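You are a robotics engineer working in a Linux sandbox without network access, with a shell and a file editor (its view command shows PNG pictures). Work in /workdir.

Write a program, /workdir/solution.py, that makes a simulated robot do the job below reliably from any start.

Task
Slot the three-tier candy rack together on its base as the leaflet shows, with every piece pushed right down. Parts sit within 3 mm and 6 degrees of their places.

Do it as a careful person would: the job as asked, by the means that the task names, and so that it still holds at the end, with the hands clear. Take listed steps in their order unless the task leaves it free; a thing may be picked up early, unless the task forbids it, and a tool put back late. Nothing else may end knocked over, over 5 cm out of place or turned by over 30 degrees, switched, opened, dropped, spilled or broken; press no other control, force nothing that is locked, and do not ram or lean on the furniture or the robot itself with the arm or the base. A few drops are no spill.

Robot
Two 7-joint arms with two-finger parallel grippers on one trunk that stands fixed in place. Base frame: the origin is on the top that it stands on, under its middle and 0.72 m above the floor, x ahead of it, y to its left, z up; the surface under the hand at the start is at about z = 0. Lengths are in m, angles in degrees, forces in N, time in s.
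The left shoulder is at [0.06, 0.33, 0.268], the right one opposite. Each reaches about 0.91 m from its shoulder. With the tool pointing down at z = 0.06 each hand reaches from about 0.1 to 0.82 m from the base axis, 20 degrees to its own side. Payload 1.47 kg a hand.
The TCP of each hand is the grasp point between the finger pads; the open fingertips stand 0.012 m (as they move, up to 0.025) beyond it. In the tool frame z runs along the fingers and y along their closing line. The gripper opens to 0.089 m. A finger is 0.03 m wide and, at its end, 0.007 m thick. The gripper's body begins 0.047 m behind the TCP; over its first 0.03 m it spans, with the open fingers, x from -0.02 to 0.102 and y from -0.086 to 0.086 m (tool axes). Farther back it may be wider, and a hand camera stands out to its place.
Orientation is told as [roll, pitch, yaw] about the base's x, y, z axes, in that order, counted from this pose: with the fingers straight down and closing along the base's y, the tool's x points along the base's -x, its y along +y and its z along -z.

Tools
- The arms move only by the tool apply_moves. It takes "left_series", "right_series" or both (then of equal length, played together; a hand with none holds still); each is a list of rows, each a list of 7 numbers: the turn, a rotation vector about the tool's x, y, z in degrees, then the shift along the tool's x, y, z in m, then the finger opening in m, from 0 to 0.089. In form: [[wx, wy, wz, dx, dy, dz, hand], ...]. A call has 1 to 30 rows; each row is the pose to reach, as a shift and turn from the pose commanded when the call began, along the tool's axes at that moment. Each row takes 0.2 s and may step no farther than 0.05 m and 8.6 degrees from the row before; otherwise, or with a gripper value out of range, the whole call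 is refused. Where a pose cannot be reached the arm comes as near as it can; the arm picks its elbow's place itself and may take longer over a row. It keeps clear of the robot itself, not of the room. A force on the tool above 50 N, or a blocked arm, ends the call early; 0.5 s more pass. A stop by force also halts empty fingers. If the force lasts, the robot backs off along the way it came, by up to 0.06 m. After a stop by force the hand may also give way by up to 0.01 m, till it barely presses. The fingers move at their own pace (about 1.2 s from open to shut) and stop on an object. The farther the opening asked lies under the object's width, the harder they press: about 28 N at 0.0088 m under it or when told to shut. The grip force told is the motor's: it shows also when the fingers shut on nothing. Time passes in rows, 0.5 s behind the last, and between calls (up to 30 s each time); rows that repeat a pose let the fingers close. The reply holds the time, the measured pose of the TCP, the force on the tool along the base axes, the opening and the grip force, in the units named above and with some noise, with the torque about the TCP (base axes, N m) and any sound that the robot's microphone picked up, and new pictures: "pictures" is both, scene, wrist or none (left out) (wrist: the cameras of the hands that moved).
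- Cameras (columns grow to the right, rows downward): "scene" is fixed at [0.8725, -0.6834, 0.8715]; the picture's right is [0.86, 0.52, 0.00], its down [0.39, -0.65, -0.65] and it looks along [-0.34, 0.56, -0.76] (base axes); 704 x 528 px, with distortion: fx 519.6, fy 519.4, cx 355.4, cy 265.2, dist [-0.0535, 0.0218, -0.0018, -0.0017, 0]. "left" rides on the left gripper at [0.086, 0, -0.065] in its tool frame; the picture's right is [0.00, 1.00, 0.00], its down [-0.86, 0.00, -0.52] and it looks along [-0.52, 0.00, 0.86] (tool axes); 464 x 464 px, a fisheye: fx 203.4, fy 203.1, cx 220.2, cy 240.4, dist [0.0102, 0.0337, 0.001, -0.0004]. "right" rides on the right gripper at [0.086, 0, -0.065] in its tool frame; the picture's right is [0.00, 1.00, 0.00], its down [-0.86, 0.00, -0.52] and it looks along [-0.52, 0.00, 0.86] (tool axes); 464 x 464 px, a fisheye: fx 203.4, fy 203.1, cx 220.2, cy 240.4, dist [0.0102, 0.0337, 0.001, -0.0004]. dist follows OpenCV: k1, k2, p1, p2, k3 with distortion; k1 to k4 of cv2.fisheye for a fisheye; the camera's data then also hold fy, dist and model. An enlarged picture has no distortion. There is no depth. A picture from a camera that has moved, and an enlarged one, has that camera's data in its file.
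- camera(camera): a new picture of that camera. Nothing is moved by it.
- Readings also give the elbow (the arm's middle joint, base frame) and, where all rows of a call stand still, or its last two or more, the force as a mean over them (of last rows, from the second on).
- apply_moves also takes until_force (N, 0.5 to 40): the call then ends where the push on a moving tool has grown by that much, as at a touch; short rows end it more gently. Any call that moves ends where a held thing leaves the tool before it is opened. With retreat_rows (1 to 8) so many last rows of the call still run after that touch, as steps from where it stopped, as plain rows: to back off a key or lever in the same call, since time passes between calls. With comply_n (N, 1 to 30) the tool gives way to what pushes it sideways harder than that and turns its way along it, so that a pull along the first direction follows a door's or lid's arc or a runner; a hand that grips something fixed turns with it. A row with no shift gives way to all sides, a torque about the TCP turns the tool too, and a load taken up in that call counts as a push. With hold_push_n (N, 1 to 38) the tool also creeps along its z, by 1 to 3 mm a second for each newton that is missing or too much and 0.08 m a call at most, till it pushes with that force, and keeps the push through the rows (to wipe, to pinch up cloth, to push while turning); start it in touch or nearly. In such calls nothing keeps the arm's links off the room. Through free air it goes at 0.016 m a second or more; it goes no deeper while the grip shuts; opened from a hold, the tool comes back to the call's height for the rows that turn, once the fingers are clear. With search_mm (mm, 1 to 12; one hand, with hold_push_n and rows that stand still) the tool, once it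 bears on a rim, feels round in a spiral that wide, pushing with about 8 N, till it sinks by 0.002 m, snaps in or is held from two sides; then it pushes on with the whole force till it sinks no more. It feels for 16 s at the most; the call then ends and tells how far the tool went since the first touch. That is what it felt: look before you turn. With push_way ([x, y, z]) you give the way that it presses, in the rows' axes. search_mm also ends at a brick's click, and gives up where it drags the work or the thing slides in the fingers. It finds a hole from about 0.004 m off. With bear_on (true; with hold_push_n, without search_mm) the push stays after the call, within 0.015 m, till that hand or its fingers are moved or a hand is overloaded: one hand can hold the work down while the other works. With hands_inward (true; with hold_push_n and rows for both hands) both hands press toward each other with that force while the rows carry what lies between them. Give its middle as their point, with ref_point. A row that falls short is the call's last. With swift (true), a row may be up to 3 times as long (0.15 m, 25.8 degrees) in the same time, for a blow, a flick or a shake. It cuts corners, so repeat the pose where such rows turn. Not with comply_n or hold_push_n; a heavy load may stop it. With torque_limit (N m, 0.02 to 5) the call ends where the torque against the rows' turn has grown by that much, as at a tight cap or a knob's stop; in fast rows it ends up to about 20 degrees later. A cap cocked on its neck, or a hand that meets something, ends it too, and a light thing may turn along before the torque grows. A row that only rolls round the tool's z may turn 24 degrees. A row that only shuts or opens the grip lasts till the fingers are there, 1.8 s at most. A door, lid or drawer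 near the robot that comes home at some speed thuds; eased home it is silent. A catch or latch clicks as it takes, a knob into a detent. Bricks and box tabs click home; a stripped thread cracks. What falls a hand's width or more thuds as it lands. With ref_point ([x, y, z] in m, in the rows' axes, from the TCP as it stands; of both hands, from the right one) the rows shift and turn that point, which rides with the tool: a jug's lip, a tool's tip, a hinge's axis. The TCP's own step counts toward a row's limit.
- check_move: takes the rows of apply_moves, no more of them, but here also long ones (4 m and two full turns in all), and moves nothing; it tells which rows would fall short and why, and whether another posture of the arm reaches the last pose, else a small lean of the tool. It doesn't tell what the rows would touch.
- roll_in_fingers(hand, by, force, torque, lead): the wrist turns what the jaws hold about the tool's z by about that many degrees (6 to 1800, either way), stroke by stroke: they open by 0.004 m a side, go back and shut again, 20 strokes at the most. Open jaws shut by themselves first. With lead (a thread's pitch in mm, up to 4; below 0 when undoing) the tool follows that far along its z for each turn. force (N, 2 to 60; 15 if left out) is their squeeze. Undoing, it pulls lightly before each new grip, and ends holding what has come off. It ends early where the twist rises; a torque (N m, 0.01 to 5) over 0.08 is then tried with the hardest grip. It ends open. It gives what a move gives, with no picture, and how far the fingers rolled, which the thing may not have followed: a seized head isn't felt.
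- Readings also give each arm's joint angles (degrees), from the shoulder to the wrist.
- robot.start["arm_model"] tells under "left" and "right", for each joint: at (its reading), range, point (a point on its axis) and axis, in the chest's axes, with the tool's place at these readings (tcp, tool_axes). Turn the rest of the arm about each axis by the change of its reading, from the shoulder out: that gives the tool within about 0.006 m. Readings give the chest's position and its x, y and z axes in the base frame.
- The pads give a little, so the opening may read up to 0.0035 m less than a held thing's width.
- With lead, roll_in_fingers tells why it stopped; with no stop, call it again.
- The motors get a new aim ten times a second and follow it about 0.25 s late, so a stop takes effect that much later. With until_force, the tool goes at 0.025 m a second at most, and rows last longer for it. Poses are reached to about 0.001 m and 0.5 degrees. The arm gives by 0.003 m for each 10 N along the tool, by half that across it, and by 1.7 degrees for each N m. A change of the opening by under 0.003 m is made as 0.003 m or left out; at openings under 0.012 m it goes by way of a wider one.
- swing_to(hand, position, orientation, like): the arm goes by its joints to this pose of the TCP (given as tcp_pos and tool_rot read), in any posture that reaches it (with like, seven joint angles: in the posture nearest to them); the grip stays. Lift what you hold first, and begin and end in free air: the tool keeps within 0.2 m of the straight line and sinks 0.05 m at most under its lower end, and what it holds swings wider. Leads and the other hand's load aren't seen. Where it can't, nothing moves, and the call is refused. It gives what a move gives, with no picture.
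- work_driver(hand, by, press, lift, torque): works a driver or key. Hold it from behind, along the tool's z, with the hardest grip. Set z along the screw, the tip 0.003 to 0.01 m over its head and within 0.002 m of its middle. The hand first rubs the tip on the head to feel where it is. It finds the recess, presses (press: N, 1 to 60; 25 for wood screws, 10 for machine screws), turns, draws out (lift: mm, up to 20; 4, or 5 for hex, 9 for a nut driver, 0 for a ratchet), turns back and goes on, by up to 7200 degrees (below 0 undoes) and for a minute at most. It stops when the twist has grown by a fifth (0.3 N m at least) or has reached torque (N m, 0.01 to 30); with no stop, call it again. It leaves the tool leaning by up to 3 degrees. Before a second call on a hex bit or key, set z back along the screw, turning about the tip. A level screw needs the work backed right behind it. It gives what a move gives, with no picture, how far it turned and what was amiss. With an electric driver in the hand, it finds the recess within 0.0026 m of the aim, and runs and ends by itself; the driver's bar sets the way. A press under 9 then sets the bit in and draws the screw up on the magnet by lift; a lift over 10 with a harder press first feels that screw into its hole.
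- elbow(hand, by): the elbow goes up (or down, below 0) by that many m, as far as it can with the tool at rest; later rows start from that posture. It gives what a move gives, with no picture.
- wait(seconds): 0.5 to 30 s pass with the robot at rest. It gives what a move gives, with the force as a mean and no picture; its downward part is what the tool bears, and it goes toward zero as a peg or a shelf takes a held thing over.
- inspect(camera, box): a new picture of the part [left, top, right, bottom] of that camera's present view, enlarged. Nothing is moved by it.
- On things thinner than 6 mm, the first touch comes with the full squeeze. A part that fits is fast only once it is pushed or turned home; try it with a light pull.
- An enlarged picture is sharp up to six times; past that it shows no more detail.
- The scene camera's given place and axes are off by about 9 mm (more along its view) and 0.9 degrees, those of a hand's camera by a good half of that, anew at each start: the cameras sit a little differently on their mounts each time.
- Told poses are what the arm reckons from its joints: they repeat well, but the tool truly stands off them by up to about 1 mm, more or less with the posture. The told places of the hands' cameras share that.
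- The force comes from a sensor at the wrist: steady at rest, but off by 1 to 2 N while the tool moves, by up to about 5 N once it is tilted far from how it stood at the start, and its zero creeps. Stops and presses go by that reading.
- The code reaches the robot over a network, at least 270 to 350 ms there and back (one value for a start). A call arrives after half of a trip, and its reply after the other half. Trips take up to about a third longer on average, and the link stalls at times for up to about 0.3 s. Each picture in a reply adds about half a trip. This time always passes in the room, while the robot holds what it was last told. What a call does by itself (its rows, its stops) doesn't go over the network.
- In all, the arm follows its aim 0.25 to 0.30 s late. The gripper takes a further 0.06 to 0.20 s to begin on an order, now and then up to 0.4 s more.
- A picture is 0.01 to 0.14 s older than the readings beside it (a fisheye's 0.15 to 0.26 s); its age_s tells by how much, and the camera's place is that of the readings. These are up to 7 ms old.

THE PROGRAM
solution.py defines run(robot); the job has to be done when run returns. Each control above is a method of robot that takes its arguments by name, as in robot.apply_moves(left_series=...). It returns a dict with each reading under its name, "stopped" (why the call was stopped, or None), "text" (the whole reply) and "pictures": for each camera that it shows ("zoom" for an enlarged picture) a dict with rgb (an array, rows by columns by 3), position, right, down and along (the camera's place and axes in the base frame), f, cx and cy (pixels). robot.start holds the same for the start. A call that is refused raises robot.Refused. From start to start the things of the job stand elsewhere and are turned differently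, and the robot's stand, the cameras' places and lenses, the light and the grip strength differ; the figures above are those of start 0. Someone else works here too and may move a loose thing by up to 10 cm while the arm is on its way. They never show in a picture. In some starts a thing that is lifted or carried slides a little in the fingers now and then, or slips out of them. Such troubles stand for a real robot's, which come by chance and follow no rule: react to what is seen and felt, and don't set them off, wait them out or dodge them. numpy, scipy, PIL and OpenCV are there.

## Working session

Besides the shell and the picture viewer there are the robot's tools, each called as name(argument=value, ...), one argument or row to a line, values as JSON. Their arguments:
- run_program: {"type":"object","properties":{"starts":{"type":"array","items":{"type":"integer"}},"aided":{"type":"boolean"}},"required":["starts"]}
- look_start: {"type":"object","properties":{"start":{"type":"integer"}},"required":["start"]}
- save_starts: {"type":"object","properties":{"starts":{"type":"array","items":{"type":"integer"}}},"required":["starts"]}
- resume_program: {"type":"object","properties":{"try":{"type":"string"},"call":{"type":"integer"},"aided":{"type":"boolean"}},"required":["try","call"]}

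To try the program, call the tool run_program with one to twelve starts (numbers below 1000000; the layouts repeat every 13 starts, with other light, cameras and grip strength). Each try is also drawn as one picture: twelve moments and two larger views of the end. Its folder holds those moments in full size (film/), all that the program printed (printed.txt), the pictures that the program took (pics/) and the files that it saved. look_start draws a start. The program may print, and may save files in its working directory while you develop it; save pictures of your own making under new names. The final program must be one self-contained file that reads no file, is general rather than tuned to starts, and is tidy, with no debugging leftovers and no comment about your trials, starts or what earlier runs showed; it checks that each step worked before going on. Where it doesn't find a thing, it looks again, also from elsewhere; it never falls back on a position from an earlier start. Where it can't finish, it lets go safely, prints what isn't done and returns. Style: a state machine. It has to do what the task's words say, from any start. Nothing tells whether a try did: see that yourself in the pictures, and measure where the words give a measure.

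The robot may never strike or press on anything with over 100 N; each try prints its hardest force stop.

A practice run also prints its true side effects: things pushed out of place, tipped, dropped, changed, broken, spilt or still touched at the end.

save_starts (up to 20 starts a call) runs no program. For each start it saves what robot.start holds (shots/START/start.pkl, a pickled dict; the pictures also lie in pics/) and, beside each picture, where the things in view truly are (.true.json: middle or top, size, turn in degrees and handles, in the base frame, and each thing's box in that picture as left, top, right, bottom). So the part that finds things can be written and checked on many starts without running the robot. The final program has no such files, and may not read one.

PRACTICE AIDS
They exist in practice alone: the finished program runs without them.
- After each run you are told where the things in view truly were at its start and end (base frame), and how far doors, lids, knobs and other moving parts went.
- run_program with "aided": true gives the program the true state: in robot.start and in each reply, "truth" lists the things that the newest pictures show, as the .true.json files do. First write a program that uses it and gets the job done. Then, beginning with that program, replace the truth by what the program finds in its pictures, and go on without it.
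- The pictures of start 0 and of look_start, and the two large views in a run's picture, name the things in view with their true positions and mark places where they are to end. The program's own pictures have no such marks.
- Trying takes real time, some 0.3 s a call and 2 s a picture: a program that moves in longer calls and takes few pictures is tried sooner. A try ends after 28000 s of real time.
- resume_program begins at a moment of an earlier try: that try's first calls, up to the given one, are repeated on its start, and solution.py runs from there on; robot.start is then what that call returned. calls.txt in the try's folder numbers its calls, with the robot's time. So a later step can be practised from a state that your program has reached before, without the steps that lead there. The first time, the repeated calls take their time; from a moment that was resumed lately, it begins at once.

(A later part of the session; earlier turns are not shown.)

```bash
cd /workdir/dev && cat p3_arm.py
```

```text
# ---------------------------------------------------------------- cameras and arms

class Trouble(Exception):
    """Something that the present step cannot put right."""


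def enlarge(robot, camera, view, points, widest=1.0):
    """A new, enlarged picture round some points, from the camera that took `view` and has not moved since."""
    pixels = view.pixels_of(points)
    size = np.array(view.image.shape[1::-1])
    half = size / 2 * np.clip(((np.ptp(pixels, axis=0) + 12) / size).max(), 1 / 6, widest)
    middle = np.clip((pixels.min(0) + pixels.max(0)) / 2, half, size - half)
    reply = robot.inspect(camera=camera, box=[int(v) for v in (*middle - half, *middle + half)])
    close = View(reply["pictures"]["zoom"])
    turn = inverse(view.told) @ close.told
    turn[:3, 3] = 0
    close.pose, close.hiders = view.pose @ turn, list(view.hiders)
    return close


class Kinematics:
    """One arm's chain, to choose postures with the elbow up and the joints well inside their ranges."""

    FREE_JOINTS = [0, 1, 3, 4, 5, 6]
    LOWEST, HIGHEST = (-165, -50, -1, 30, -150, -80, -165), (165, 100, 1, 177, 150, 170, 165)
    FOREARM = boxes_of(((-60, 60), (-50, 50), (-50, 340)))

    def __init__(self, start, hand, origin):
        model = start["arm_model"][hand]
        chest = np.eye(4)
        chest[:3, :3], chest[:3, 3] = np.transpose(start["chest axes"]), start["chest position"]
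        chest = inverse(origin) @ chest
        self.ahead = heading(chest)
        self.zero = np.array(model["at"], float)
        self.points = carry(chest, model["point"])
        self.axes = np.array([unit(chest[:3, :3] @ axis) for axis in model["axis"]])
        self.tip = frame(carry(chest, model["tcp"]))
        self.tip[:3, :3] = Rotation.from_matrix(chest[:3, :3] @ np.transpose(model["tool_axes"])).as_matrix()
        self.shoulder = self.points[0]
        self.sense = np.sign(self.axes[0, 2])

    def forward(self, joints):
        pose, points, axes = np.eye(4), [], []
        for point, axis, angle in zip(self.points, self.axes, joints - self.zero):
            points.append(carry(pose, point))
            axes.append(pose[:3, :3] @ axis)
            turn = nudge([0, 0, 0, *axis * angle])
            turn[:3, 3] = point - turn[:3, :3] @ point
            pose = pose @ turn
        return pose @ self.tip, np.array(points), np.array(axes)

    def bearing(self, position):
        return np.degrees(np.arctan2(*(position - self.shoulder)[1::-1]))

    def solve(self, target, near=None):
        """Joint angles for a tool pose, continuing from `near` if given; None if it is out of reach."""
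        bearing = self.bearing(target[:3, 3])
        first, last = self.sense * wrap(bearing - self.ahead), self.sense * wrap(bearing - heading(target))
        joints = np.array([first, 10, 0, 110, 0, 60, last] if near is None else near, float)
        for _ in range(40):
            pose, points, axes = self.forward(joints)
            turn = Rotation.from_matrix(target[:3, :3] @ pose[:3, :3].T).as_rotvec()
            miss = np.r_[target[:3, 3] - pose[:3, 3], 0.3 * turn]
            if np.linalg.norm(miss) < 1e-4:
                return joints if near is not None else wrap(joints)
            slopes = np.vstack([np.cross(axes, pose[:3, 3] - points).T, 0.3 * axes.T])[:, self.FREE_JOINTS]
            step = np.linalg.solve(slopes.T @ slopes + 1e-5 * np.eye(6), slopes.T @ miss)
            joints[self.FREE_JOINTS] += np.degrees(step * min(1, 0.4 / np.abs(step).max()))
        return None

    def strain(self, poses, obstacles=()):
        """How awkward a run of tool poses is; infinite where the arm cannot follow it or its forearm meets something."""
        joints, worst = None, 0.0
        for pose in poses:
            joints = self.solve(pose, joints)
            if joints is None or np.any(joints != np.clip(joints, self.LOWEST, self.HIGHEST)):
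                return np.inf
            _, points, axes = self.forward(joints)
            backwards = axes[4] * np.sign(axes[4] @ (points[3] - points[5]))
            if clearance([(pointing(points[5], backwards, axes[5]), self.FOREARM)], obstacles) < 0.005:
                return np.inf
            excess = np.array([abs(joints[6]) - 135, joints[3] - 170, 55 - joints[3]])
            worst = max(worst, np.sum(np.maximum(excess / 10, 0) ** 2))
        return worst


class Arm:
    """One arm: its readings, the pose last commanded (`aim`), its camera's mount and what it holds.

    Poses are given in the jig's frame; `origin` is where this arm reckons that frame to be. `exit` is the
    pose through which the hand has to leave the place where it is before it may go straight up.
    """

    def __init__(self, robot, hand):
        self.robot, self.hand = robot, hand
        self.origin, self.mount = np.eye(4), CAMERA_MOUNT
        self.chain = Kinematics(robot.start, hand, self.origin)
        self.read(robot.start)
        self.aim, self.opening = self.pose, min(self.gap, 0.089)
        self.calibrated = self.parked = False
        self.exit = self.shape = self.grip = None
        self.slip = np.zeros(6)

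    def rebase(self, jig):
        """Go on in the frame that has this pose in the present one."""
        self.origin = self.origin @ jig
        self.aim, self.pose = inverse(jig) @ self.aim, inverse(jig) @ self.pose
        self.exit = None if self.exit is None else inverse(jig) @ self.exit
        self.chain = Kinematics(self.robot.start, self.hand, self.origin)

    def read(self, reply):
        roll, pitch, yaw = reply[self.hand + "_tool_rot"]
        self.pose = inverse(self.origin) @ frame(reply[self.hand + "_tcp_pos"], yaw, pitch, roll) @ POINTING_DOWN
        self.force = reply[self.hand + "_force"] @ self.origin[:3, :3]
        self.gap, self.squeeze = reply[self.hand + "_finger_gap"], reply[self.hand + "_gripper_force"]
        self.stopped = reply.get("stopped")
        self.reply = reply

    def pinches(self):
        return self.gap > 0.8 * MM and self.squeeze > 8

    def feels(self, grip):
        return self.pinches() and -4.2 * MM < self.gap - grip.width < 3 * MM

    def check_load(self):
        if self.grip and not self.feels(self.grip):
            raise Trouble("it slipped out of the fingers")

    def set_fingers(self, opening):
        self.opening = opening
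        for _ in range(2):
            self.read(self.robot.apply_moves(**{self.hand + "_series": [[0.0] * 6 + [float(opening)]]}, pictures="none"))
            if not self.stopped:
                break
            self.aim = self.pose

    def take(self, shape, grip, pose):
        """Shut the fingers on a piece that has this pose; tells whether they hold it."""
        self.set_fingers(max(0.0, grip.width - 0.015))
        if self.feels(grip):
            self.shape, self.grip = shape, grip
            self.slip = as_nudge(inverse(self.pose) @ pose @ grip.pose) * [1, 0, 1, 0, 1, 0]
        return self.grip is not None

    def let_go(self, margin):
        opening, self.grip = min(self.grip.width + 2 * margin, self.grip.opening), None
        self.set_fingers(opening)
        self.aim = self.pose

    @property
    def hold(self):
        """The held piece's pose in the tool's frame."""
        return nudge(self.slip) @ inverse(self.grip.pose)

    def move(self, *legs, opening=None, look=False, **guards):
        """Go through legs of (pose, metres a row). With `look`, come to rest and return the camera's view."""
        self.parked = False
        self.opening = self.opening if opening is None else opening
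        poses = [self.aim]
        for pose, step in legs:
            start, change = poses[-1], as_nudge(inverse(poses[-1]) @ pose)
            count = int(np.ceil(max(np.linalg.norm(change[:3]) * MM / step, np.linalg.norm(change[3:]) / 8, 0.01)))
            poses += [between(start, pose, (k + 1) / count) for k in range(count)]
        poses = poses[1:] + poses[-1:] * (2 * look if legs else 1)
        while poses:
            part, poses = poses[:30], poses[30:]
            changes = [as_nudge(inverse(self.aim) @ pose) for pose in part]
            rows = [[*map(float, c[3:]), *map(float, c[:3] * MM), float(self.opening)] for c in changes]
            resting = look and not poses
            self.read(self.robot.apply_moves(**{self.hand + "_series": rows}, **guards,
                                             pictures="wrist" if resting else "none"))
            miss = np.abs(as_nudge(inverse(part[-1]) @ self.pose) * [1, 1, 1, 2, 2, 2]).max()
            self.aim = self.pose if self.stopped or "comply_n" in guards or miss > (2 if resting else 6) else part[-1]
            self.check_load()
            if (self.stopped or miss > 12) and not guards:
                raise Trouble(f"the {self.hand} arm cannot follow its path")
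            if self.stopped:
                return self.move(look=True) if look else None
        return self.view(self.reply["pictures"][self.hand]) if look else None

    def swing(self, pose):
        """Go to a pose by the joints, into a posture with the elbow up; failing that, in a straight line."""
        joints = self.chain.solve(pose)
        if joints is None:
            raise Trouble(f"a pose is out of the {self.hand} arm's reach")
        told = self.origin @ pose @ POINTING_DOWN
        angles = Rotation.from_matrix(told[:3, :3]).as_euler("xyz", degrees=True)
        self.parked = False
        try:
            self.read(self.robot.swing_to(hand=self.hand, position=told[:3, 3].tolist(),
                                          orientation=angles.tolist(), like=joints.tolist()))
        except self.robot.Refused:
            self.move((pose, 0.03))
        self.aim = self.pose if self.stopped else pose
        self.check_load()
        if self.stopped:
            raise Trouble(f"the {self.hand} arm met something on its way")

    def within_reach(self, pose):
        """The pose, drawn towards the shoulder as far as the arm needs."""
        inward = unit((self.chain.shoulder - pose[:3, 3]) * [1, 1, 0])
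        for distance in np.arange(0, 0.2, 0.01):
            candidate = moved(pose, *inward * distance)
            joints = self.chain.solve(candidate)
            if joints is not None and joints[3] > 38:
                return candidate
        return pose

    def view(self, picture):
        """The hand camera's picture, placed by the tool's pose and the calibrated mount."""
        view = View(picture)
        view.tool = inverse(self.origin) @ view.told @ inverse(CAMERA_MOUNT)
        view.tool[:3, 3] = self.pose[:3, 3]
        view.pose = view.tool @ self.mount
        view.hiders = [(pose, boxes[1:]) for pose, boxes in hand_solids(view.tool, self.gap)]
        return view

    def solids(self, pose):
        """The hand and what it holds, with the tool at this pose."""
        return hand_solids(pose, self.gap) + (self.shape.at(pose @ self.hold) if self.grip else [])

    def lookout(self, eye, target):
        """The tool's pose that puts the camera at `eye` with `target` in plain sight beside the fingers, if any."""
        outward = frame(yaw=self.chain.bearing(eye))[:3, 0]
        for inward, turn in itertools.product((0, 0.04, -0.04, 0.08, -0.08, 0.12, -0.12), (0, 30, -30)):
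            place = eye - inward * outward
            pose = pointing(place, target - place, outward) @ frame(yaw=turn) @ frame(pitch=8) @ frame(-CAMERA_MOUNT[:3, 3])
            if self.chain.strain([pose]) < 5:
                return pose
        return None
```

```bash
cd /workdir/dev && cat p4_kit.py && sed -n 1,260p p5_job.py
```

```text
# ---------------------------------------------------------------- the kit and how it is gripped (mm)

def tightness(gap):
    """The cost of passing something at this distance."""
    return np.inf if gap < 0.2 * MM else 3 * max(0.0, 1 - gap / (3 * MM))


class Grip:
    """A way to hold a piece; `pose` is the tool's and `ways` are the directions to come in by, in the piece's frame.

    A final grip can set the piece into the rack. A flush one ends at the far face of a piece that lies flat.
    """

    def __init__(self, pose, ways, width, margin, cost, final, flush):
        self.pose, self.ways, self.cost, self.final, self.flush = pose, ways, cost, final, flush
        self.width, self.opening = width * MM, (width + 2 * margin) * MM


def grips(width, closing, places, cost=0.0, tilts=(0,), margin=8.0, final=False, flush=False):
    """Grips with the camera to either side; a place is where the fingertips come and the way they point."""
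    made = []
    for (tips, along), tilt, side in itertools.product(places, sorted({*tilts, *-np.array(tilts)}), (1, -1)):
        way = nudge([0, 0, 0, *closing * tilt])[:3, :3] @ along
        pose = pointing((np.array(tips) - along * 14 * abs(np.sin(tilt * DEG))) * MM, way, np.cross(side * closing, way))
        made.append(Grip(advanced(pose, -fingertip(width * MM)), [along, way][:1 + (tilt != 0)], width, margin,
                         cost + abs(tilt) / 10 + abs(tips[0]) / 40, final, flush))
    return made


def edge_grips(width, closing, thickness, places, cost=0.0, margin=7.0):
    """Grips across an upright board's edges, from either face."""
    return grips(width, closing, [((x, side * (thickness / 2 - 0.5), z), side * EY) for x, z in places for side in (1, -1)],
                 cost, margin=margin, flush=True)


def side_grips():
    tiers = list(zip(TIER_X, TIER_Z))
    return (grips(9, EY, [((x, 0, z - 14), -EZ) for x, z in tiers], tilts=(0, 20), final=True)
            + grips(9, EY, [((8, 0, 22), EZ), ((-86, 0, 50), EX), ((88, 0, 20), -EX)], tilts=(0, 20, 40))
            + edge_grips(30, EX, 9, [(x, z + 17.5) for x, z in tiers], margin=4)
            + edge_grips(30, EX, 9, [(x, -17.5) for x in FEET_X], cost=2))


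def shelf_grips():
    def across(depth, **options):
        return grips(55, EY, [((x, 0, -depth), -EZ) for x in (0, -45, 45, -80, 80)], tilts=(0, 10, 20), final=True, **options)

    faces = [((x, side * 8, -4.5), -side * EY) for x in (-60, 0, 60) for side in (1, -1)]
    faces += [((side * 100, 0, -4.5), -side * EX) for side in (1, -1)]
    return (across(16) + across(8.5, cost=1, flush=True) + across(8.5, cost=2, flush=True, margin=3)
            + grips(SHELF_THICKNESS, EZ, faces, tilts=(0, 30)))


def panel_grips(height, depth):
    faces = [((x, 0, 22), EZ) for x in (-60, 0, 60)] + [((side * 98, 0, height / 2 + 6), -side * EX) for side in (1, -1)]
    across = edge_grips(height, EZ, 6, [(x, height / 2) for x in range(-75, 76, 25)]) if height < 80 else []
    return (grips(6, EY, [((x, 0, height - depth), -EZ) for x in (0, -45, 45)], tilts=(0, 20), final=True)
            + grips(6, EY, faces, tilts=(0, 20, 40)) + across
            + edge_grips(15, EX, 6, [(-112.5, -5.5), (112.5, -5.5)], cost=3, margin=1.2))


def divider_grips():
    made = grips(6, EY, [((x, 0, 6), -EZ) for x in (0, -10, 10)], tilts=(0, 15, 30, 45), final=True)
    made += grips(6, EY, [((0, 0, 3), EZ), ((-13, 0, 12), EX), ((13, 0, 12), -EX)], tilts=(0, 30))
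    for margin, cost in ((7, 0), (2.5, 1)):
        made += edge_grips(52, EX, 6, [(0, 9)], cost, margin) + edge_grips(52, EX, 6, [(0, -2), (0, 20)], cost + 1, margin)
        made += edge_grips(26, EZ, 6, [(-29.5, 13), (29.5, 13)], cost + 2, margin)
        made += edge_grips(34, EZ, 6, [(x, 9) for x in (0, -10, 10)], cost, margin)
    return made


def leaflet_grips():
    places = [((x, 0, 130), -EZ) for x in (0, -80, 80, -160, 160)]
    places += [((side * 188, 0, z), -side * EX) for side in (1, -1) for z in (0, 60, 120)]
    return grips(LEAFLET_THICKNESS, EY, places, tilts=(0, 20, 40), margin=10, final=True)


class Kind:
    """Where the jig keeps one kind of piece, how it can be gripped and how deep it goes into its slots."""

    def __init__(self, stock, ways, entry, reversible=True):
        self.stock, self.grips, self.entry, self.reversible = stock, ways, entry * MM, reversible

    @functools.cache
    def partners(self, grip):
        """The final grips with which the other hand can take over a piece held with this one, and at what cost."""
        giver = [solid for back, gap in ((0, grip.width), (0, grip.opening), (0.03, grip.opening))
                 for solid in hand_solids(advanced(grip.pose, -back), gap)]
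        gaps = {other: min(clearance(hand_solids(advanced(other.pose, -back), other.opening), giver) for back in (0, 0.025))
                for other in self.grips if other.final and not other.flush}
        return {other: other.cost + tightness(gap / 5) for other, gap in gaps.items() if gap > 3.5 * MM}


class Piece:
    """A piece of the rack: where it belongs and where it was last seen, both in the jig's frame.

    `passes` tells of an edge that it has to pass closely on its way down: that edge's height, and how far
    the piece is held towards the front above and below it.
    """

    def __init__(self, name, kind, shape, goal, passes=None):
        self.name, self.kind, self.shape, self.goal = name, kind, shape, goal
        self.passes = None if passes is None else np.array(passes) * MM
        self.pose = None
        self.done = self.loose = self.lost = False
        self.spurned = collections.Counter()

    def solids(self):
        return self.shape.at(self.pose)

    def middle(self):
        return carry(self.pose, self.shape.middle)

    def found_at(self, pose):
        """Note where a lost piece has turned up; a shelf is the same either side up."""
        if self.shape in (SHELF, TOP_SHELF) and pose[2, 2] < 0:
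            pose = pose @ frame((0, 0, -SHELF_THICKNESS * MM), roll=180)
        self.pose, self.lost, self.loose = pose, False, True

    def goals(self):
        return (self.goal, self.goal @ HALF_TURN)[:1 + self.kind.reversible]

    def settle(self):
        """Tick the piece off if it has just been seen in its place; tells whether that is so."""
        goal = min(self.goals(), key=lambda goal: np.abs(as_nudge(inverse(goal) @ self.pose)).max())
        was_done, self.done = self.done, not self.lost and np.abs(as_nudge(inverse(goal) @ self.pose)).max() < 2.5
        self.loose = not self.done and (self.loose or was_done)
        if self.done:
            self.pose = self.goal = goal
        return self.done


def kit():
    """The pieces in the leaflet's order."""
    sides = Kind([spot(x, -300, -1, -90) for x in (-130, -78)], side_grips(), FOOT_DEPTH, reversible=False)
    shelves = Kind([spot(x, 300, 4, 90) for x in (-49, 36, 121)], shelf_grips(), TAB_HEIGHT)
    lips = Kind([spot(x, -300, BOARD_Z, 90) for x in (130, 78, 26)], panel_grips(LIP_HEIGHT, 14), NOTCH_DEPTH)
    header = Kind([spot(-26, -300, BOARD_Z, 90)], panel_grips(HEADER_HEIGHT, 28), NOTCH_DEPTH)
    dividers = Kind([spot(-130, 208 + 46 * k, -5) for k in range(5)], divider_grips(), DIVIDER_TAB)
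    tops = [z + SHELF_THICKNESS for z in TIER_Z]
    panels = [spot(x, 0, z - NOTCH_DEPTH, 90) for x, z in zip(NOTCH_X, NOTCH_Z)]
    backs = [z - NOTCH_DEPTH + height for z, height in zip(NOTCH_Z[1:], (LIP_HEIGHT, LIP_HEIGHT, HEADER_HEIGHT))]
    lanes = [(0, -LANE_Y), (0, LANE_Y), (1, -LANE_Y), (1, LANE_Y), (2, 0)]
    pieces = [Piece(name, sides, SIDE, spot(0, y, 0)) for name, y in (("left side", SIDE_Y), ("right side", -SIDE_Y))]
    pieces += [Piece(f"shelf {k + 1}", shelves, shape, spot(TIER_X[k], 0, tops[k], 90))
               for k, shape in enumerate((SHELF, SHELF, TOP_SHELF))]
    pieces += [Piece(f"lip {k + 1}", lips, LIP, panels[k], (tops[k], 2, -1)) for k in range(3)]
    pieces += [Piece("header", header, HEADER, panels[3], (tops[2], -2, 1))]
    pieces += [Piece(f"divider {k + 1}", dividers, DIVIDER, spot(TIER_X[tier], y, tops[tier]), (backs[tier], 3, 0))
               for k, (tier, y) in enumerate(lanes)]
    for kind in (sides, shelves, lips, header, dividers):
        for piece, pose in zip([p for p in pieces if p.kind is kind], kind.stock):
            piece.pose = pose
    return pieces


# ---------------------------------------------------------------- the job

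RACK_HEIGHT, PARK_HEIGHT = 0.2, 0.33
LOOK_BACK, ENTRY_BACK = 0.07, 0.15
STANDING = (3, 3, 1, 0.5, 0.5, 2)
LOOSE = (5, 5, 5, 4, 4, 4)
SETBACKS_ALLOWED = 8
LEAFLET_LOOKOUTS = ((-0.14, 0.02, 0.37), (-0.12, 0.12, 0.5), (0.1, 0.05, 0.5), (0.1, 0.05, 0.37),
                    (-0.3, 0.12, 0.5), (-0.3, 0.02, 0.37))


class Job:
    """The state machine: each state does one step, checks it and returns the state to go on with.

    A step that fails raises Trouble; `recover` then goes on from what the hands feel.
    """

    def __init__(self, robot):
        self.robot = robot
        self.arms = [Arm(robot, hand) for hand in ("right", "left")]
        self.scene = View(robot.start["pictures"]["scene"])
        self.views = [arm.view(robot.start["pictures"][arm.hand]) for arm in self.arms] + [self.scene]
        self.pieces = kit()
        self.leaflet = Piece("leaflet", Kind([], leaflet_grips(), 0, reversible=False), LEAFLET, None)
        self.leaflet.lost = self.leaflet.loose = True
        self.leaflet_home = self.piece = self.arm = self.grip = self.way = None
        self.direct, self.drift = False, np.eye(4)
        self.setbacks = collections.Counter()

    def run(self):
        state = self.survey
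        while state is not None:
            try:
                state = state()
            except (Trouble, self.robot.Refused) as trouble:
                print(f"{self.piece.name if self.piece else 'Looking round'}: {trouble}")
                self.setbacks[self.piece] += 1
                if self.setbacks[self.piece] > SETBACKS_ALLOWED + 2:
                    state = None if state == self.finish else self.finish
                elif self.piece:
                    state = self.recover
        missing = [piece.name for piece in self.pieces if not piece.done]
        missing += ["putting the leaflet back"] * self.leaflet_astray()
        print("Not done: " + ", ".join(missing) if missing else "The rack is assembled.")

    # ------------------------------------------------------------ what is where

    def things(self):
        """All known things but the one at hand, as (shape, pose)."""
        return [(JIG, np.eye(4)), (BASE, np.eye(4))] + [(p.shape, p.pose) for p in self.pieces + [self.leaflet]
                                                        if p is not self.piece and not p.lost]

    def solids(self, margin=0.0):
        """The solids of those things, the leaflet's with a margin round them."""
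        return [(part, boxes + np.array([[-margin], [margin]]) * (shape is LEAFLET))
                for shape, pose in self.things() for part, boxes in shape.at(pose)]

    def leaflet_astray(self):
        if self.leaflet_home is None:
            return False
        change = as_nudge(inverse(self.leaflet_home) @ self.leaflet.pose)
        return bool(np.linalg.norm(change[:3]) > 30 or np.linalg.norm(change[3:]) > 12)

    def other(self, arm):
        return self.arms[arm is self.arms[0]]

    def nearest_arm(self, point):
        return min(self.arms, key=lambda arm: np.linalg.norm(arm.chain.shoulder - point))

    # ------------------------------------------------------------ getting about

    def travel(self, arm, pose):
        """Leave the present place, go up until well above everything near the way, and swing over to above a pose."""
        if arm.exit is not None:
            arm.move((arm.exit, 0.025))
            arm.exit = None
        points = carry(self.leaflet.pose, LEAFLET.points) if self.leaflet.pose is not None else np.zeros((0, 3))
        near = cKDTree(np.linspace(arm.aim[:2, 3], pose[:2, 3], 20)).query(points[:, :2])[0] < 0.2
        floor = 0.06 + points[near, 2].max(initial=0.25 if self.leaflet.lost else RACK_HEIGHT)
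        start, end = (arm.within_reach(moved(p, z=max(0.0, floor - corners_of(arm.solids(p))[:, 2].min())))
                      for p in (arm.aim, pose))
        if start[2, 3] > arm.aim[2, 3] + 0.003:
            arm.move((start, 0.045))
        arm.swing(end)

    def park(self, arm):
        if not arm.parked:
            bearing = arm.chain.ahead + (35 if arm.hand == "left" else -35)
            place = carry(frame(arm.chain.shoulder * [1, 1, 0], bearing), (0.38, 0, PARK_HEIGHT))
            self.travel(arm, tool(place, bearing + 180))
            arm.parked = True

    def work_with(self, arm):
        """Make this the working arm, with the other one out of its way."""
        self.park(self.other(arm))
        self.arm = arm

    def stand_off(self, distance):
        """The tool's pose this far before the planned grip."""
        return moved(self.piece.pose @ self.grip.pose, *-distance * self.piece.pose[:3, :3] @ self.way)

    def come_in(self):
        """Bring the open hand to where its way to the piece begins, and look from there."""
        arm, entry = self.arm, self.arm.within_reach(self.stand_off(ENTRY_BACK))
        self.travel(arm, entry)
        return arm.move((entry, 0.04), opening=self.grip.opening, look=True)

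    # ------------------------------------------------------------ planning

    def plan(self):
        """Choose the arm, the grip, the way in and the way round that are free and strain the joints least."""
        piece, options = self.piece, []
        obstacles, by_hand_over = self.solids(margin=0.008), (None,) * (piece is not self.leaflet)

        @functools.cache
        def entering(grip, k):
            start = advanced(piece.pose @ grip.pose, -0.0025 * grip.flush)
            way = piece.pose[:3, :3] @ grip.ways[k]
            poses = [moved(start, *-back * way) for back in (0, 0.02, 0.04, LOOK_BACK, 0.11, ENTRY_BACK)]
            poses += [moved(poses[-1], z=up) for up in (0.04, 0.08, 0.12)]
            worst = 0.0
            for step, pose in enumerate(poses):
                if worst < np.inf:
                    around = obstacles + piece.solids() * (step > 3)
                    worst = max(worst, tightness(clearance(hand_solids(pose, grip.opening), around)))
            return worst, poses[3], piece.pose @ grip.pose

        def hardship(arm, grip, k, goal):
            cost, *path = entering(grip, k)
            if cost < np.inf and goal is not None:
                end = goal @ grip.pose
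                high = moved(end, z=0.1)
                path += [between(path[1], high, 0.5), high, end]
                cost += self.placing(grip, goal)
            if cost < np.inf:
                cost += arm.chain.strain(path, obstacles)
            if cost < np.inf and goal is None:
                cost += min(piece.kind.partners(grip).values(), default=10 if grip.flush else np.inf)
            return cost

        for arm, grip in itertools.product(self.arms, piece.kind.grips):
            start = piece.pose @ grip.pose
            cost = (grip.cost + 3 * piece.spurned[grip] + 3 * (1 + start[2, 2])
                    + 14 * np.linalg.norm((start[:3, 3] - arm.chain.shoulder)[:2])
                    + 0.5 * (arm is not self.arm) + 0.3 * (grip is not self.grip))
            for k, goal in itertools.product(range(len(grip.ways)), piece.goals() * grip.final + by_hand_over):
                turn = 630 if goal is None else np.linalg.norm(as_nudge(inverse(piece.pose) @ goal)[3:])
                if start[2, 2] < 0.1:
                    options.append((cost + k + turn / 90, arm, grip, k, goal))
        best = (np.inf,)
        for cost, *option in sorted(options, key=lambda option: option[0]):
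            if cost < best[0]:
                best = min(best, (cost + hardship(*option), *option), key=lambda option: option[0])
        if best[0] == np.inf:
            raise Trouble("no hand can get at it")
        _, arm, self.grip, k, goal = best
        self.way, self.direct = self.grip.ways[k], goal is not None
        piece.goal = goal if self.direct else piece.goal
        return arm

    def placing(self, grip, goal):
        """The cost of setting the piece into the rack with this grip, best with the camera before the rack."""
        end = goal @ grip.pose
        gap = clearance(hand_solids(end, min(grip.opening, grip.width + 0.012)), self.solids(margin=0.008))
        return tightness(gap) + (end[0, 0] < -0.5)

    def meetings(self, giver):
        """Ways to pass the piece to the other hand, as (cost, its grip, the goal, the piece's pose)."""
        piece, taker = self.piece, self.other(giver)
        across = unit(taker.chain.shoulder - giver.chain.shoulder)
        ahead = frame(yaw=giver.chain.ahead)[:3, 0]
        middle = (giver.chain.shoulder + taker.chain.shoulder) / 2 + 0.32 * ahead + 0.1 * EZ
        for grip, nearness in piece.kind.partners(giver.grip).items():
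            cost, k = min((self.placing(grip, goal) + taker.chain.strain([moved(goal @ grip.pose, z=z) for z in (0.1, 0)]), k)
                          for k, goal in enumerate(piece.goals()))
            giving, taking = inverse(giver.hold), grip.pose
            own = pointing((giving + taking)[:3, 3] / 2, (giving - taking)[:3, 2], (giving + taking)[:3, 2] + 0.01 * EY)
            for lean in (0, 30, -30, 60) if cost < np.inf else ():
                pose = pointing(middle, across, np.sin(lean * DEG) * ahead - np.cos(lean * DEG) * EZ) @ inverse(own)
                strain = giver.chain.strain([pose @ giving, advanced(pose @ giving, -0.1)])
                strain += taker.chain.strain([advanced(pose @ taking, -ENTRY_BACK), pose @ taking])
                yield cost + strain + nearness + 3 * piece.spurned[grip] + abs(lean) / 30, grip, piece.goals()[k], pose

    # ------------------------------------------------------------ seeing

    def overlook(self, points):
        """An enlarged picture of these points from the scene camera, in a list that is empty if it is of no use."""
        if self.scene is None:
            return []
        view = enlarge(self.robot, "scene", self.scene, points)
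        view.hiders = [solid for arm in self.arms for solid in hand_solids(arm.pose, arm.gap)]
        return [view]

    def close_up(self, view, centre, radius):
        """An enlarged picture round a point from the working hand's camera, which has just taken `view`."""
        rim = centre + radius * np.vstack([view.pose[:3, :2].T, -view.pose[:3, :2].T])
        close = enlarge(self.robot, self.arm.hand, view, rim, widest=0.65)
        close.hiders += hand_solids(self.other(self.arm).pose, self.other(self.arm).gap)
        return close

    def look_from(self, eyes, centre, radius, count):
        """So many enlarged pictures round a point, from the first of these places that the working hand can reach."""
        arm, views = self.arm, []
        for eye in eyes:
            pose = arm.lookout(np.array(eye), centre) if len(views) < count else None
            if pose is not None:
                with contextlib.suppress(Trouble):
                    self.travel(arm, pose)
                    views.append(self.close_up(arm.move(opening=0.012, look=True), centre, radius))
        return views

    def look_round(self, centre, radius, count=5):
        self.work_with(self.nearest_arm(centre))
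        bearing = self.arm.chain.bearing(centre)
        eyes = [centre * [1, 1, 0] + carry(frame(yaw=bearing + turn), (out, 0, 0.37))
                for turn, out in ((180, 0.2), (100, 0.17), (260, 0.17), (0, 0.06), (180, 0.06))]
        return self.look_from(eyes, centre, radius, count)

    def match(self, views, pose, spread, **options):
        return Match(views, self.piece.shape, pose, spread, self.solids(), **options)

    def convincing(self, found):
        if found.shape in (SHELF, TOP_SHELF) and abs(found.pose[2, 2]) > 0.7:
            rival = Match([s.view for s in found.sightings], TOP_SHELF if found.shape is SHELF else SHELF, found.pose,
                          STANDING, self.solids())
            return found.support > 0.6 and found.slots > max(0.5, rival.slots)
        return found.support > 0.4

    def recognise(self, view, spread):
        """Measure the piece in a new view, with the earlier ones if it is loose; tells whether it is there."""
        piece = self.piece
        if piece.loose:
            self.views = self.views[-4:] + [self.close_up(view, piece.middle(), piece.shape.radius + 0.015)]
            found = self.match(self.views, piece.pose, LOOSE, reaches=(10, 6, 4, 2.5, 1.5, 1.5))
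            there = found.support > 0.4 and support(found.sightings[-1:], found.change) > 0.3
        else:
            found = self.match([view], piece.pose, spread)
            there, found.pose = self.convincing(found), frame(found.pose[:3, 3], heading(found.pose))
        if there:
            piece.pose = found.pose
        return there

    def identify(self, view):
        """Pick the piece out where it should be, or else in the place of another one of its kind."""
        piece = self.piece
        if self.recognise(view, STANDING):
            return True
        for twin in self.pieces:
            if twin.kind is piece.kind and twin is not piece and not (twin.done or twin.loose or piece.loose):
                piece.pose, twin.pose = twin.pose, piece.pose
                if self.recognise(view, STANDING):
                    return True
                piece.pose, twin.pose = twin.pose, piece.pose
        return False

    def discover(self, views, shape, centre, radius, guesses):
        """Matches of a shape with the edges that the known things don't explain, the best first."""
        if len(views) < 3:
```

```bash
cd /workdir/dev && sed -n 260,670p p5_job.py
```

```text
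        if len(views) < 3:
            return []
        for view in views:
            view.ignore(self.things())
        matches = [Match(views, shape, guess, (8, 8, 8, 4, 4, 4), self.solids(), reaches=(9, 6, 4, 2.5, 1.5))
                   for guess in likely_poses(views, shape, centre, radius, self.solids()) + guesses]
        return sorted((m for m in matches if m.evidence > 0.15), key=lambda m: -m.evidence)

    def follow_board(self):
        """Go on from the board's new place if the scene camera shows that it has been moved; tells whether it has."""
        places = []
        for view in self.overlook(JIG.points * 1.25):
            for guess in [np.eye(4)] + scan(view, JIG, np.eye(4), 0.12, range(-25, 26), count=3, cell=3 * MM):
                solids = [(guess @ part, boxes) for part, boxes in self.solids()]
                seen = [Sighting(view, shape, lambda x, pose=pose: inverse(view.pose) @ guess @ nudge(x) @ pose, solids)
                        for shape, pose in self.things() if shape is not LEAFLET]
                x, _ = fit(seen, np.zeros(6), (5, 5, 0, 0, 0, 1), (3, 2, 1.5))
                places.append((support(seen, x) + 0.15 * (not places), guess @ nudge(x)))
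        quality, jig = max(places, key=lambda place: place[0], default=(0, np.eye(4)))
        if quality < 0.6 or np.abs(as_nudge(jig) * [1, 1, 1, 4, 4, 4]).max() < 4:
            return False
        for arm in self.arms:
            arm.rebase(jig)
        self.scene.pose, self.views = inverse(jig) @ self.scene.pose, []
        if self.leaflet_home is not None:
            self.leaflet.pose, self.leaflet_home = inverse(jig) @ self.leaflet.pose, inverse(jig) @ self.leaflet_home
        return True

    def measure(self, wrist):
        """Measure how the piece sits in the fingers (`slip`) and how the arm is off against the rack (`drift`)."""
        arm, shape, others = self.arm, self.piece.shape, self.solids()
        grip, pose = inverse(arm.grip.pose), wrist.tool @ arm.hold
        rack = [Sighting(wrist, part, lambda x, place=place: inverse(wrist.tool @ nudge(x[6:]) @ arm.mount) @ place,
                         others + shape.at(pose))
                for part, place in [(BASE, np.eye(4))] + [(p.shape, p.pose) for p in self.pieces if p.done]]
        held = [Sighting(wrist, shape, lambda x: inverse(arm.mount) @ nudge(x[:6]) @ grip, others)]
        for scene in self.overlook(carry(pose, shape.points)):
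            held += [Sighting(scene, shape, lambda x: inverse(scene.pose) @ wrist.tool @ nudge(x[6:]) @ nudge(x[:6]) @ grip, others)]
        arm_spread, slip_spread = (1, 1, 1, 0.2, 0.2, 0.2), (3, 1, 5, 0.5, 3, 0.5)
        kept, _ = fit(rack, np.r_[arm.slip, np.zeros(6)], (0,) * 6 + arm_spread)
        if support(rack, kept) < 0.5 and self.follow_board():
            raise Trouble("the board has been moved")
        downward = np.r_[-wrist.tool[2, :3] * [1, 0, 1], np.zeros(9)]
        sunk = best_of(held, kept + np.arange(-4, 16, 0.5)[:, None] * downward, 1.5)
        anyhow = best_of(held, grid(kept, {0: (9, 1.5), 2: (10.5, 1.5), 4: (10, 1)}), 2.0)
        results = []
        for x, doubt in ((kept, 0.0), (sunk, 0.01), (anyhow, 0.08)):
            x = best_of(held, grid(x, {1: (2, 0.4), 5: (1, 0.33)}), 1.0)
            x = best_of(held, grid(x, {0: (1.5, 0.5), 2: (1.5, 0.5), 4: (1, 0.33)}), 1.0)
            x, _ = fit(rack + held, x, slip_spread + arm_spread, (3, 2, 1.5, 1.5), np.r_[arm.slip * [1, 0, 1, 0, 1, 0], [0] * 6])
            results.append((support(held, x) - doubt, x))
        quality, x = max(results, key=lambda result: result[0])
        arm.slip, self.drift = x[:6], wrist.tool @ nudge(x[6:]) @ inverse(wrist.tool)
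        return quality

    def examine(self, views):
        """Make sure that the piece sits in its place; if it doesn't, note where it is."""
        piece = self.piece
        found = self.match(views, piece.goal, (2, 2, 2, 1, 1, 1))
        raised = self.match(views, moved(piece.goal, z=0.012), LOOSE, spans={2: (14, 2), 4: (8, 1)})
        found = raised if raised.support > found.support + 0.1 else found
        piece.pose, piece.lost, self.views = found.pose, found.support < 0.35, []
        if not piece.settle():
            raise Trouble("it does not sit in its place")

    def tool_for(self, x=0.0, z=0.0):
        """The tool's pose that holds the piece this far from its place."""
        return inverse(self.drift) @ moved(self.piece.goal, x=x, z=z) @ inverse(self.arm.hold)

    def above_seat(self):
        return (self.drift @ self.arm.pose @ self.arm.hold)[2, 3] - self.piece.goal[2, 3]

    def hover(self):
        """How far before and above its place the piece is held for measuring."""
        piece = self.piece
        if piece.passes is None:
            return 0.0, piece.kind.entry + 0.01
        return piece.passes[1], piece.passes[0] - piece.goal[2, 3] + 0.01

    def touch_down(self):
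        """Lower what the working hand holds until it bears, and let go of it there."""
        arm, piece = self.arm, self.piece
        depth = corners_of(arm.solids(arm.aim))[:, 2].min() - TABLE_Z * MM
        hold, arm.grip = arm.hold, None
        arm.move((moved(arm.aim, z=-depth - 0.005), 0.004), until_force=4)
        piece.pose, piece.loose, self.views = arm.pose @ hold, True, []
        arm.set_fingers(min(arm.gap + 0.018, 0.089))
        arm.aim = arm.pose
        arm.exit = advanced(arm.aim, -LOOK_BACK)

    # ------------------------------------------------------------ states: getting to know the place

    def survey(self):
        """Find the base, first in the pictures at hand and then from above the table."""
        lookouts = [(arm, x) for x in (0.35, 0.5) for arm in self.arms]
        while self.views or lookouts:
            if self.views:
                view = self.views.pop(0)
            else:
                arm, x = lookouts.pop(0)
                self.work_with(arm)
                self.travel(arm, tool((x, arm.chain.shoulder[1] / 3, PARK_HEIGHT), 180))
                view = arm.move(look=True)
            guesses = scan(view, BASE, frame((0.5, 0, 0.03)), 0.4, range(0, 360, 4), cell=3 * MM)
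            best = max((Match([view], BASE, pose, (10, 10, 15, 1, 1, 3)) for pose in guesses),
                       key=lambda found: found.support + found.slots)
            if best.support > 0.87 and best.slots > 0.87 and best.seen > 0.8:
                for arm in self.arms:
                    arm.rebase(frame(best.pose[:3, 3], heading(best.pose)))
                return self.calibrate
        raise Trouble("the base is not to be seen")

    def calibrate(self):
        """Look at the bare base from five poses to learn one hand camera's mount and the base's exact pose."""
        arm = next(arm for arm in self.arms if not arm.calibrated)
        self.work_with(arm)
        centre = frame(yaw=arm.chain.bearing(np.zeros(3)))
        poses = [arm.within_reach(centre @ tool(position, 180 + turn, tilt)) for position, turn, tilt in (
            ((-0.04, -0.15, 0.24), -45, 0), ((0, 0, 0.14), -90, 0), ((-0.09, 0, 0.14), 0, 20),
            ((0, 0, 0.14), 90, 0), ((-0.04, 0.15, 0.24), 45, 0))]
        self.travel(arm, poses[0])
        views = [arm.move((pose, 0.04), opening=0.025, look=True) for pose in poses]
        guesses = scan(views[1], BASE, np.eye(4), 0.05, [*range(-4, 5, 2), *range(176, 185, 2)], count=2)
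        quality, mount, jig = max((hand_eye(views, guess) for guess in guesses), key=lambda result: result[0])
        if quality < 0.85:
            raise Trouble("the base cannot be measured")
        arm.mount, arm.calibrated = mount, True
        for other in self.arms:
            if other is arm or not other.calibrated:
                other.rebase(jig)
        return self.register if all(arm.calibrated for arm in self.arms) else self.calibrate

    def register(self):
        """Find the base in the scene camera's enlarged picture, which places that camera in the jig's frame."""
        for arm in self.arms:
            self.park(arm)
        self.scene.pose = inverse(self.arms[0].origin) @ self.scene.told
        views, stock = self.overlook(BASE.points * 1.2), [solid for piece in self.pieces for solid in piece.solids()]
        guesses = [Match(views, BASE_SLOTS, guess, (10, 10, 20, 1, 1, 2), stock, reaches=(12, 8, 4, 2)).pose
                   for guess in scan(views[0], BASE, np.eye(4), 0.08, range(-3, 4), count=3)]
        found = max((Match(views, BASE, guess, (10, 10, 20, 1.5, 1.5, 2), stock, reaches=(4, 3, 2, 1.5, 1.5))
                     for guess in guesses), key=lambda found: found.support + found.slots)
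        self.scene.pose = inverse(found.pose) @ self.scene.pose
        if min(found.support, found.slots) < 0.92:
            print("The scene camera does not show the base clearly; going on with the hands' cameras alone.")
            self.scene = None
        return self.scout

    def scout(self):
        """Find the leaflet, which stands by the dividers and may lie or lean over them."""
        leaflet, known = self.leaflet, [self.leaflet.pose] * (self.leaflet_home is not None)
        centre = leaflet.middle() if known else np.array([-0.25, 0.38, 0.1])
        self.work_with(self.nearest_arm(centre))
        self.views = self.look_from(LEAFLET_LOOKOUTS, centre, 0.35, count=4)
        matches = self.discover(self.views, LEAFLET, centre, 0.3, known)

        def plausibility(found):
            """Its face is the same any way round and its foot is often hidden, but it rests low and on the table."""
            heights = carry(found.pose, LEAFLET.points)[:, 2]
            likeness = sum(np.trace(found.pose[:3, :3].T @ pose[:3, :3]) for pose in known)
            return found.evidence + 0.1 * likeness - 3 * heights.mean() - 10 * (heights.min() < (TABLE_Z - 20) * MM)

        if matches:
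            leaflet.pose = max((Match(self.views, LEAFLET, matches[0].pose @ flip, LOOSE, self.solids())
                                for flip in (np.eye(4), HALF_TURN, POINTING_DOWN, HALF_TURN @ POINTING_DOWN)),
                               key=plausibility).pose
            self.leaflet_home = self.leaflet_home if known else leaflet.pose
        leaflet.lost = not matches
        return self.choose

    # ------------------------------------------------------------ states: one piece

    def choose(self):
        """Go on with the next piece. A leaflet that lies over the board is moved off it first, and back at the end."""
        leaflet = self.leaflet
        self.piece = next((piece for piece in self.pieces if not piece.done), None)
        if self.piece and self.setbacks[self.piece] > SETBACKS_ALLOWED:
            self.piece = None
        if not leaflet.lost and self.setbacks[leaflet] <= SETBACKS_ALLOWED:
            overhang = corners_of(leaflet.solids())[:, 0].max() + BOARD_X * MM
            if overhang > 0.01 if self.piece else self.leaflet_astray():
                leaflet.goal = moved(leaflet.pose, x=-overhang - 0.04) if self.piece else self.leaflet_home
                self.piece = leaflet
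        return self.find if self.piece else self.inspect

    def find(self):
        """Go to where the piece should be and look for it."""
        piece = self.piece
        look_again = self.scout if piece is self.leaflet else self.search
        if piece.lost:
            return look_again
        arm = self.plan()
        for _ in range(4):
            self.work_with(arm)
            if not self.identify(self.come_in()):
                piece.lost = True
                self.setbacks[piece] += 1
                return look_again
            if piece is not self.leaflet and piece.settle():
                return self.choose
            arm = self.plan()
            change = as_nudge(inverse(arm.aim) @ arm.within_reach(self.stand_off(ENTRY_BACK)))
            if arm is self.arm and np.abs(change).max() < 20:
                return self.approach
        raise Trouble("it is not seen twice in the same place")

    def search(self):
        """Look for a piece that has fallen or been moved: round its last place first, then all along the board."""
        piece = self.piece
        self.follow_board()
        last = piece.middle() * [1, 1, 0]
        places = [np.array([x, y, 0]) for x in (0.05, -0.2) for y in (-0.4, -0.2, 0, 0.2, 0.4)]
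        for centre in [last] + sorted(places, key=lambda place: np.linalg.norm(place - last)):
            views = self.look_round(centre + 0.03 * EZ, 0.2)
            for found in self.discover(views, piece.shape, centre + 0.03 * EZ, 0.2, piece.kind.stock + [piece.goal]):
                piece.found_at(found.pose)
                piece.settle()
                self.views = views
                return self.choose
        self.setbacks[piece] += SETBACKS_ALLOWED // 2
        raise Trouble("it is nowhere to be seen")

    def approach(self):
        """Come close to the piece and measure it again."""
        arm = self.arm
        arm.exit = arm.within_reach(self.stand_off(ENTRY_BACK))
        view = arm.move((arm.exit, 0.02), (self.stand_off(LOOK_BACK), 0.03), opening=self.grip.opening, look=True)
        if not self.recognise(view, (3, 3, 0.5, 0.2, 0.2, 2)):
            raise Trouble("it is not where it was")
        return self.grasp

    def grasp(self):
        """Bring the open fingers round the piece, shut them and check that they hold it."""
        piece, arm, grip = self.piece, self.arm, self.grip
        growth = fingertip(grip.width) - fingertip(grip.opening)
        if grip.flush:
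            arm.move((self.stand_off(0.05), 0.01), (self.stand_off(0.012), 0.005), (self.stand_off(-growth - 0.003), 0.0015),
                     until_force=4)
            depth = (inverse(self.stand_off(0)) @ arm.pose)[2, 3] - growth
            free = depth > -0.0035
            if free:
                arm.move((self.stand_off(-depth), 0.003))
        else:
            arm.move((self.stand_off(0.05), 0.01), (self.stand_off(0), 0.005), until_force=7)
            free = not arm.stopped
        if not (free and arm.take(piece.shape, grip, piece.pose)):
            piece.spurned[grip] += 1
            arm.set_fingers(grip.opening)
            arm.move((self.stand_off(LOOK_BACK), 0.015))
            raise Trouble("the fingers missed it" if free else "the fingers met something")
        giver = self.other(arm)
        if giver.grip:
            giver.let_go(0.008)
            giver.move((advanced(giver.aim, -0.04), 0.01), (advanced(giver.aim, -0.1), 0.025))
            arm.exit = None
            self.park(giver)
            return self.transport
        return self.shift if piece is self.leaflet else self.lift

    def shift(self):
        """Raise the leaflet, aslant if it is tucked under a piece, and set it down at its goal; then see where it rests."""
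        arm, pieces = self.arm, [solid for piece in self.pieces for solid in piece.solids()]
        end = self.leaflet.goal @ inverse(arm.hold)
        height = max(arm.aim[2, 3], end[2, 3]) + 0.035
        up = max((at_height(moved(arm.aim, x, y), height) for x, y in ((0, 0), (0, 0.04), (0, -0.04), (-0.04, 0))),
                 key=lambda up: min(0.0, *(clearance(arm.solids(between(arm.aim, up, t)), pieces) for t in (0.2, 0.4, 0.7))))
        arm.move((up, 0.004), (at_height(end, height), 0.005), until_force=15)
        self.touch_down()
        self.setbacks[self.leaflet] += 1
        return self.scout

    def lift(self):
        """Raise the piece out of where it stands and bring it into the open."""
        arm = self.arm
        arm.move((moved(arm.aim, z=0.036), 0.005), until_force=15)
        if arm.stopped:
            self.piece.spurned[arm.grip] += 1
            self.touch_down()
            raise Trouble("it is caught on something")
        if arm.exit is not None:
            arm.move((at_height(arm.exit, max(arm.exit[2, 3], arm.aim[2, 3])), 0.03))
            arm.exit = None
        return self.transport if self.direct else self.hand_over

    def hand_over(self):
        """Hold the piece out between the arms, for the other hand to take it as the rack needs it."""
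        piece, giver = self.piece, self.arm
        cost, grip, goal, pose = min(self.meetings(giver), key=lambda meeting: meeting[0], default=(np.inf,) * 4)
        if cost == np.inf:
            return self.put_down
        self.travel(giver, pose @ inverse(giver.hold))
        view = giver.move((pose @ inverse(giver.hold), 0.02), look=True)
        found = self.match([view], giver.pose @ giver.hold, LOOSE, reaches=(10, 6, 4, 2.5, 1.5))
        piece.pose, piece.goal, piece.loose, self.views = found.pose, goal, True, [view]
        self.arm, self.grip, self.way, self.direct = self.other(giver), grip, grip.ways[-1], True
        if not self.recognise(self.come_in(), LOOSE):
            raise Trouble("the second hand does not see it")
        return self.approach

    def put_down(self):
        """Lay the piece flat on a free part of the board or the table, where it can be gripped anew."""
        arm = self.arm
        places = [tool((x, y, 0.06), yaw) for x, y in ((0.08, 0.3), (-0.28, -0.05)) for yaw in range(0, 360, 45)]
        pose = min(places, key=lambda place: arm.chain.strain([place]) + tightness(
            clearance(arm.solids(moved(place, z=-0.03)), self.solids(margin=0.02)) / 5))
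        self.travel(arm, pose)
        arm.move((pose, 0.03))
        self.touch_down()
        return self.find

    def transport(self):
        """Carry the piece over its place, no higher than it has to go."""
        arm, obstacles = self.arm, self.solids()
        self.drift = np.eye(4)
        end = self.tool_for(*self.hover())
        for height in np.arange(max(arm.aim[2, 3], end[2, 3] + 0.02), 0.6, 0.015):
            up, over = (arm.within_reach(at_height(pose, height)) for pose in (arm.aim, end))
            path = [between(up, over, part) for part in np.linspace(0, 1, 15)]
            if all(clearance(arm.solids(pose), obstacles) > 0.025 for pose in path):
                break
        if arm.chain.strain(path[::2]) < np.inf and up[2, 2] < -0.6:
            self.measure(arm.move((up, 0.03), (up, 0.03), (over, 0.035), look=True))
        else:
            self.travel(arm, over)
            self.measure(arm.move((over, 0.03), look=True))
        return self.align

    def align(self):
        """Hold the piece just above its slots and measure it there until it is in line."""
        arm = self.arm
        for _ in range(4):
            hover = self.tool_for(*self.hover())
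            level = arm.within_reach(at_height(hover, max(hover[2, 3] + 0.015, arm.aim[2, 3])))
            clear = at_height(hover, min(level[2, 3], hover[2, 3] + 0.06))
            arm.move((level, 0.01), (clear, 0.025), (moved(hover, z=0.015), 0.015))
            self.measure(arm.move((hover, 0.005), until_force=6, look=True))
            if np.abs(as_nudge(inverse(arm.aim) @ self.tool_for(*self.hover()))).max() < 1.5:
                break
        return self.insert

    def insert(self):
        """Lower the piece into its slots, giving way sideways, and push it down onto its seat."""
        piece, arm = self.piece, self.arm
        aside, lift = self.hover()
        if piece.passes is not None:
            arm.move((self.tool_for(aside, lift - 0.002), 0.004), (self.tool_for(aside, lift - 0.014), 0.004), until_force=6)
            if arm.stopped:
                raise Trouble("it meets the rack on its way down")
            aside, lift = piece.passes[2], lift - 0.01
        arm.move((self.tool_for(aside, lift - 0.004), 0.004))
        arm.move((self.tool_for(aside, -0.01), 0.0022), until_force=10, comply_n=1.5)
        if abs(self.above_seat()) > 0.0025:
            self.measure(arm.move(look=True))
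        if 0.0025 < self.above_seat() < piece.kind.entry + 0.003:
            arm.move(hold_push_n=10, search_mm=3, push_way=(-arm.aim[2, :3]).tolist())
            arm.aim = arm.pose
        if self.above_seat() > 0.0025:
            raise Trouble(f"it stops {self.above_seat() / MM:.0f} mm above its seat")
        return self.release

    def release(self):
        """Let go, draw back and check in the pictures that the piece sits in its place."""
        piece, arm = self.piece, self.arm
        arm.let_go(0.006)
        piece.pose, piece.loose = piece.goal, True
        view = arm.move((moved(arm.aim, z=0.03), 0.015), (moved(arm.aim, z=LOOK_BACK), 0.03), look=True)
        self.examine([view] + self.overlook(carry(piece.goal, piece.shape.points)))
        return self.choose

    def recover(self):
        """Go on from what the hands feel: with the piece if one of them still holds it well, else by finding it anew."""
        piece, reply = self.piece, self.robot.wait(seconds=1)
        for arm in self.arms:
            arm.read(reply)
            arm.aim = arm.pose
            if arm.grip and not arm.pinches():
                piece.pose, piece.lost, piece.loose, arm.grip = arm.pose @ arm.hold, True, True, None
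        holder = next((arm for arm in self.arms if arm.grip), None)
        if holder is not self.arm and not piece.lost:
            piece.spurned[self.grip] += 1
            self.direct = False
        if holder is None:
            return self.choose
        piece.lost = False
        self.work_with(holder)
        if holder.feels(holder.grip) and piece is not self.leaflet and self.setbacks[piece] <= SETBACKS_ALLOWED:
            return self.lift
        self.touch_down()
        return self.choose

    # ------------------------------------------------------------ states: the end

    def inspect(self):
        """Look the rack over once more."""
        views = self.look_round(0.08 * EZ, 0.17, count=3)
        self.park(self.arm)
        views += self.overlook(np.vstack([carry(p.goal, p.shape.points) for p in self.pieces]))
        for self.piece in [piece for piece in self.pieces if piece.done]:
            self.examine(views)
        return self.finish

    def finish(self):
        """Leave with empty hands."""
        for self.arm in self.arms:
            if self.arm.grip:
                self.touch_down()
            self.park(self.arm)


def run(robot):
    Job(robot).run()
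```

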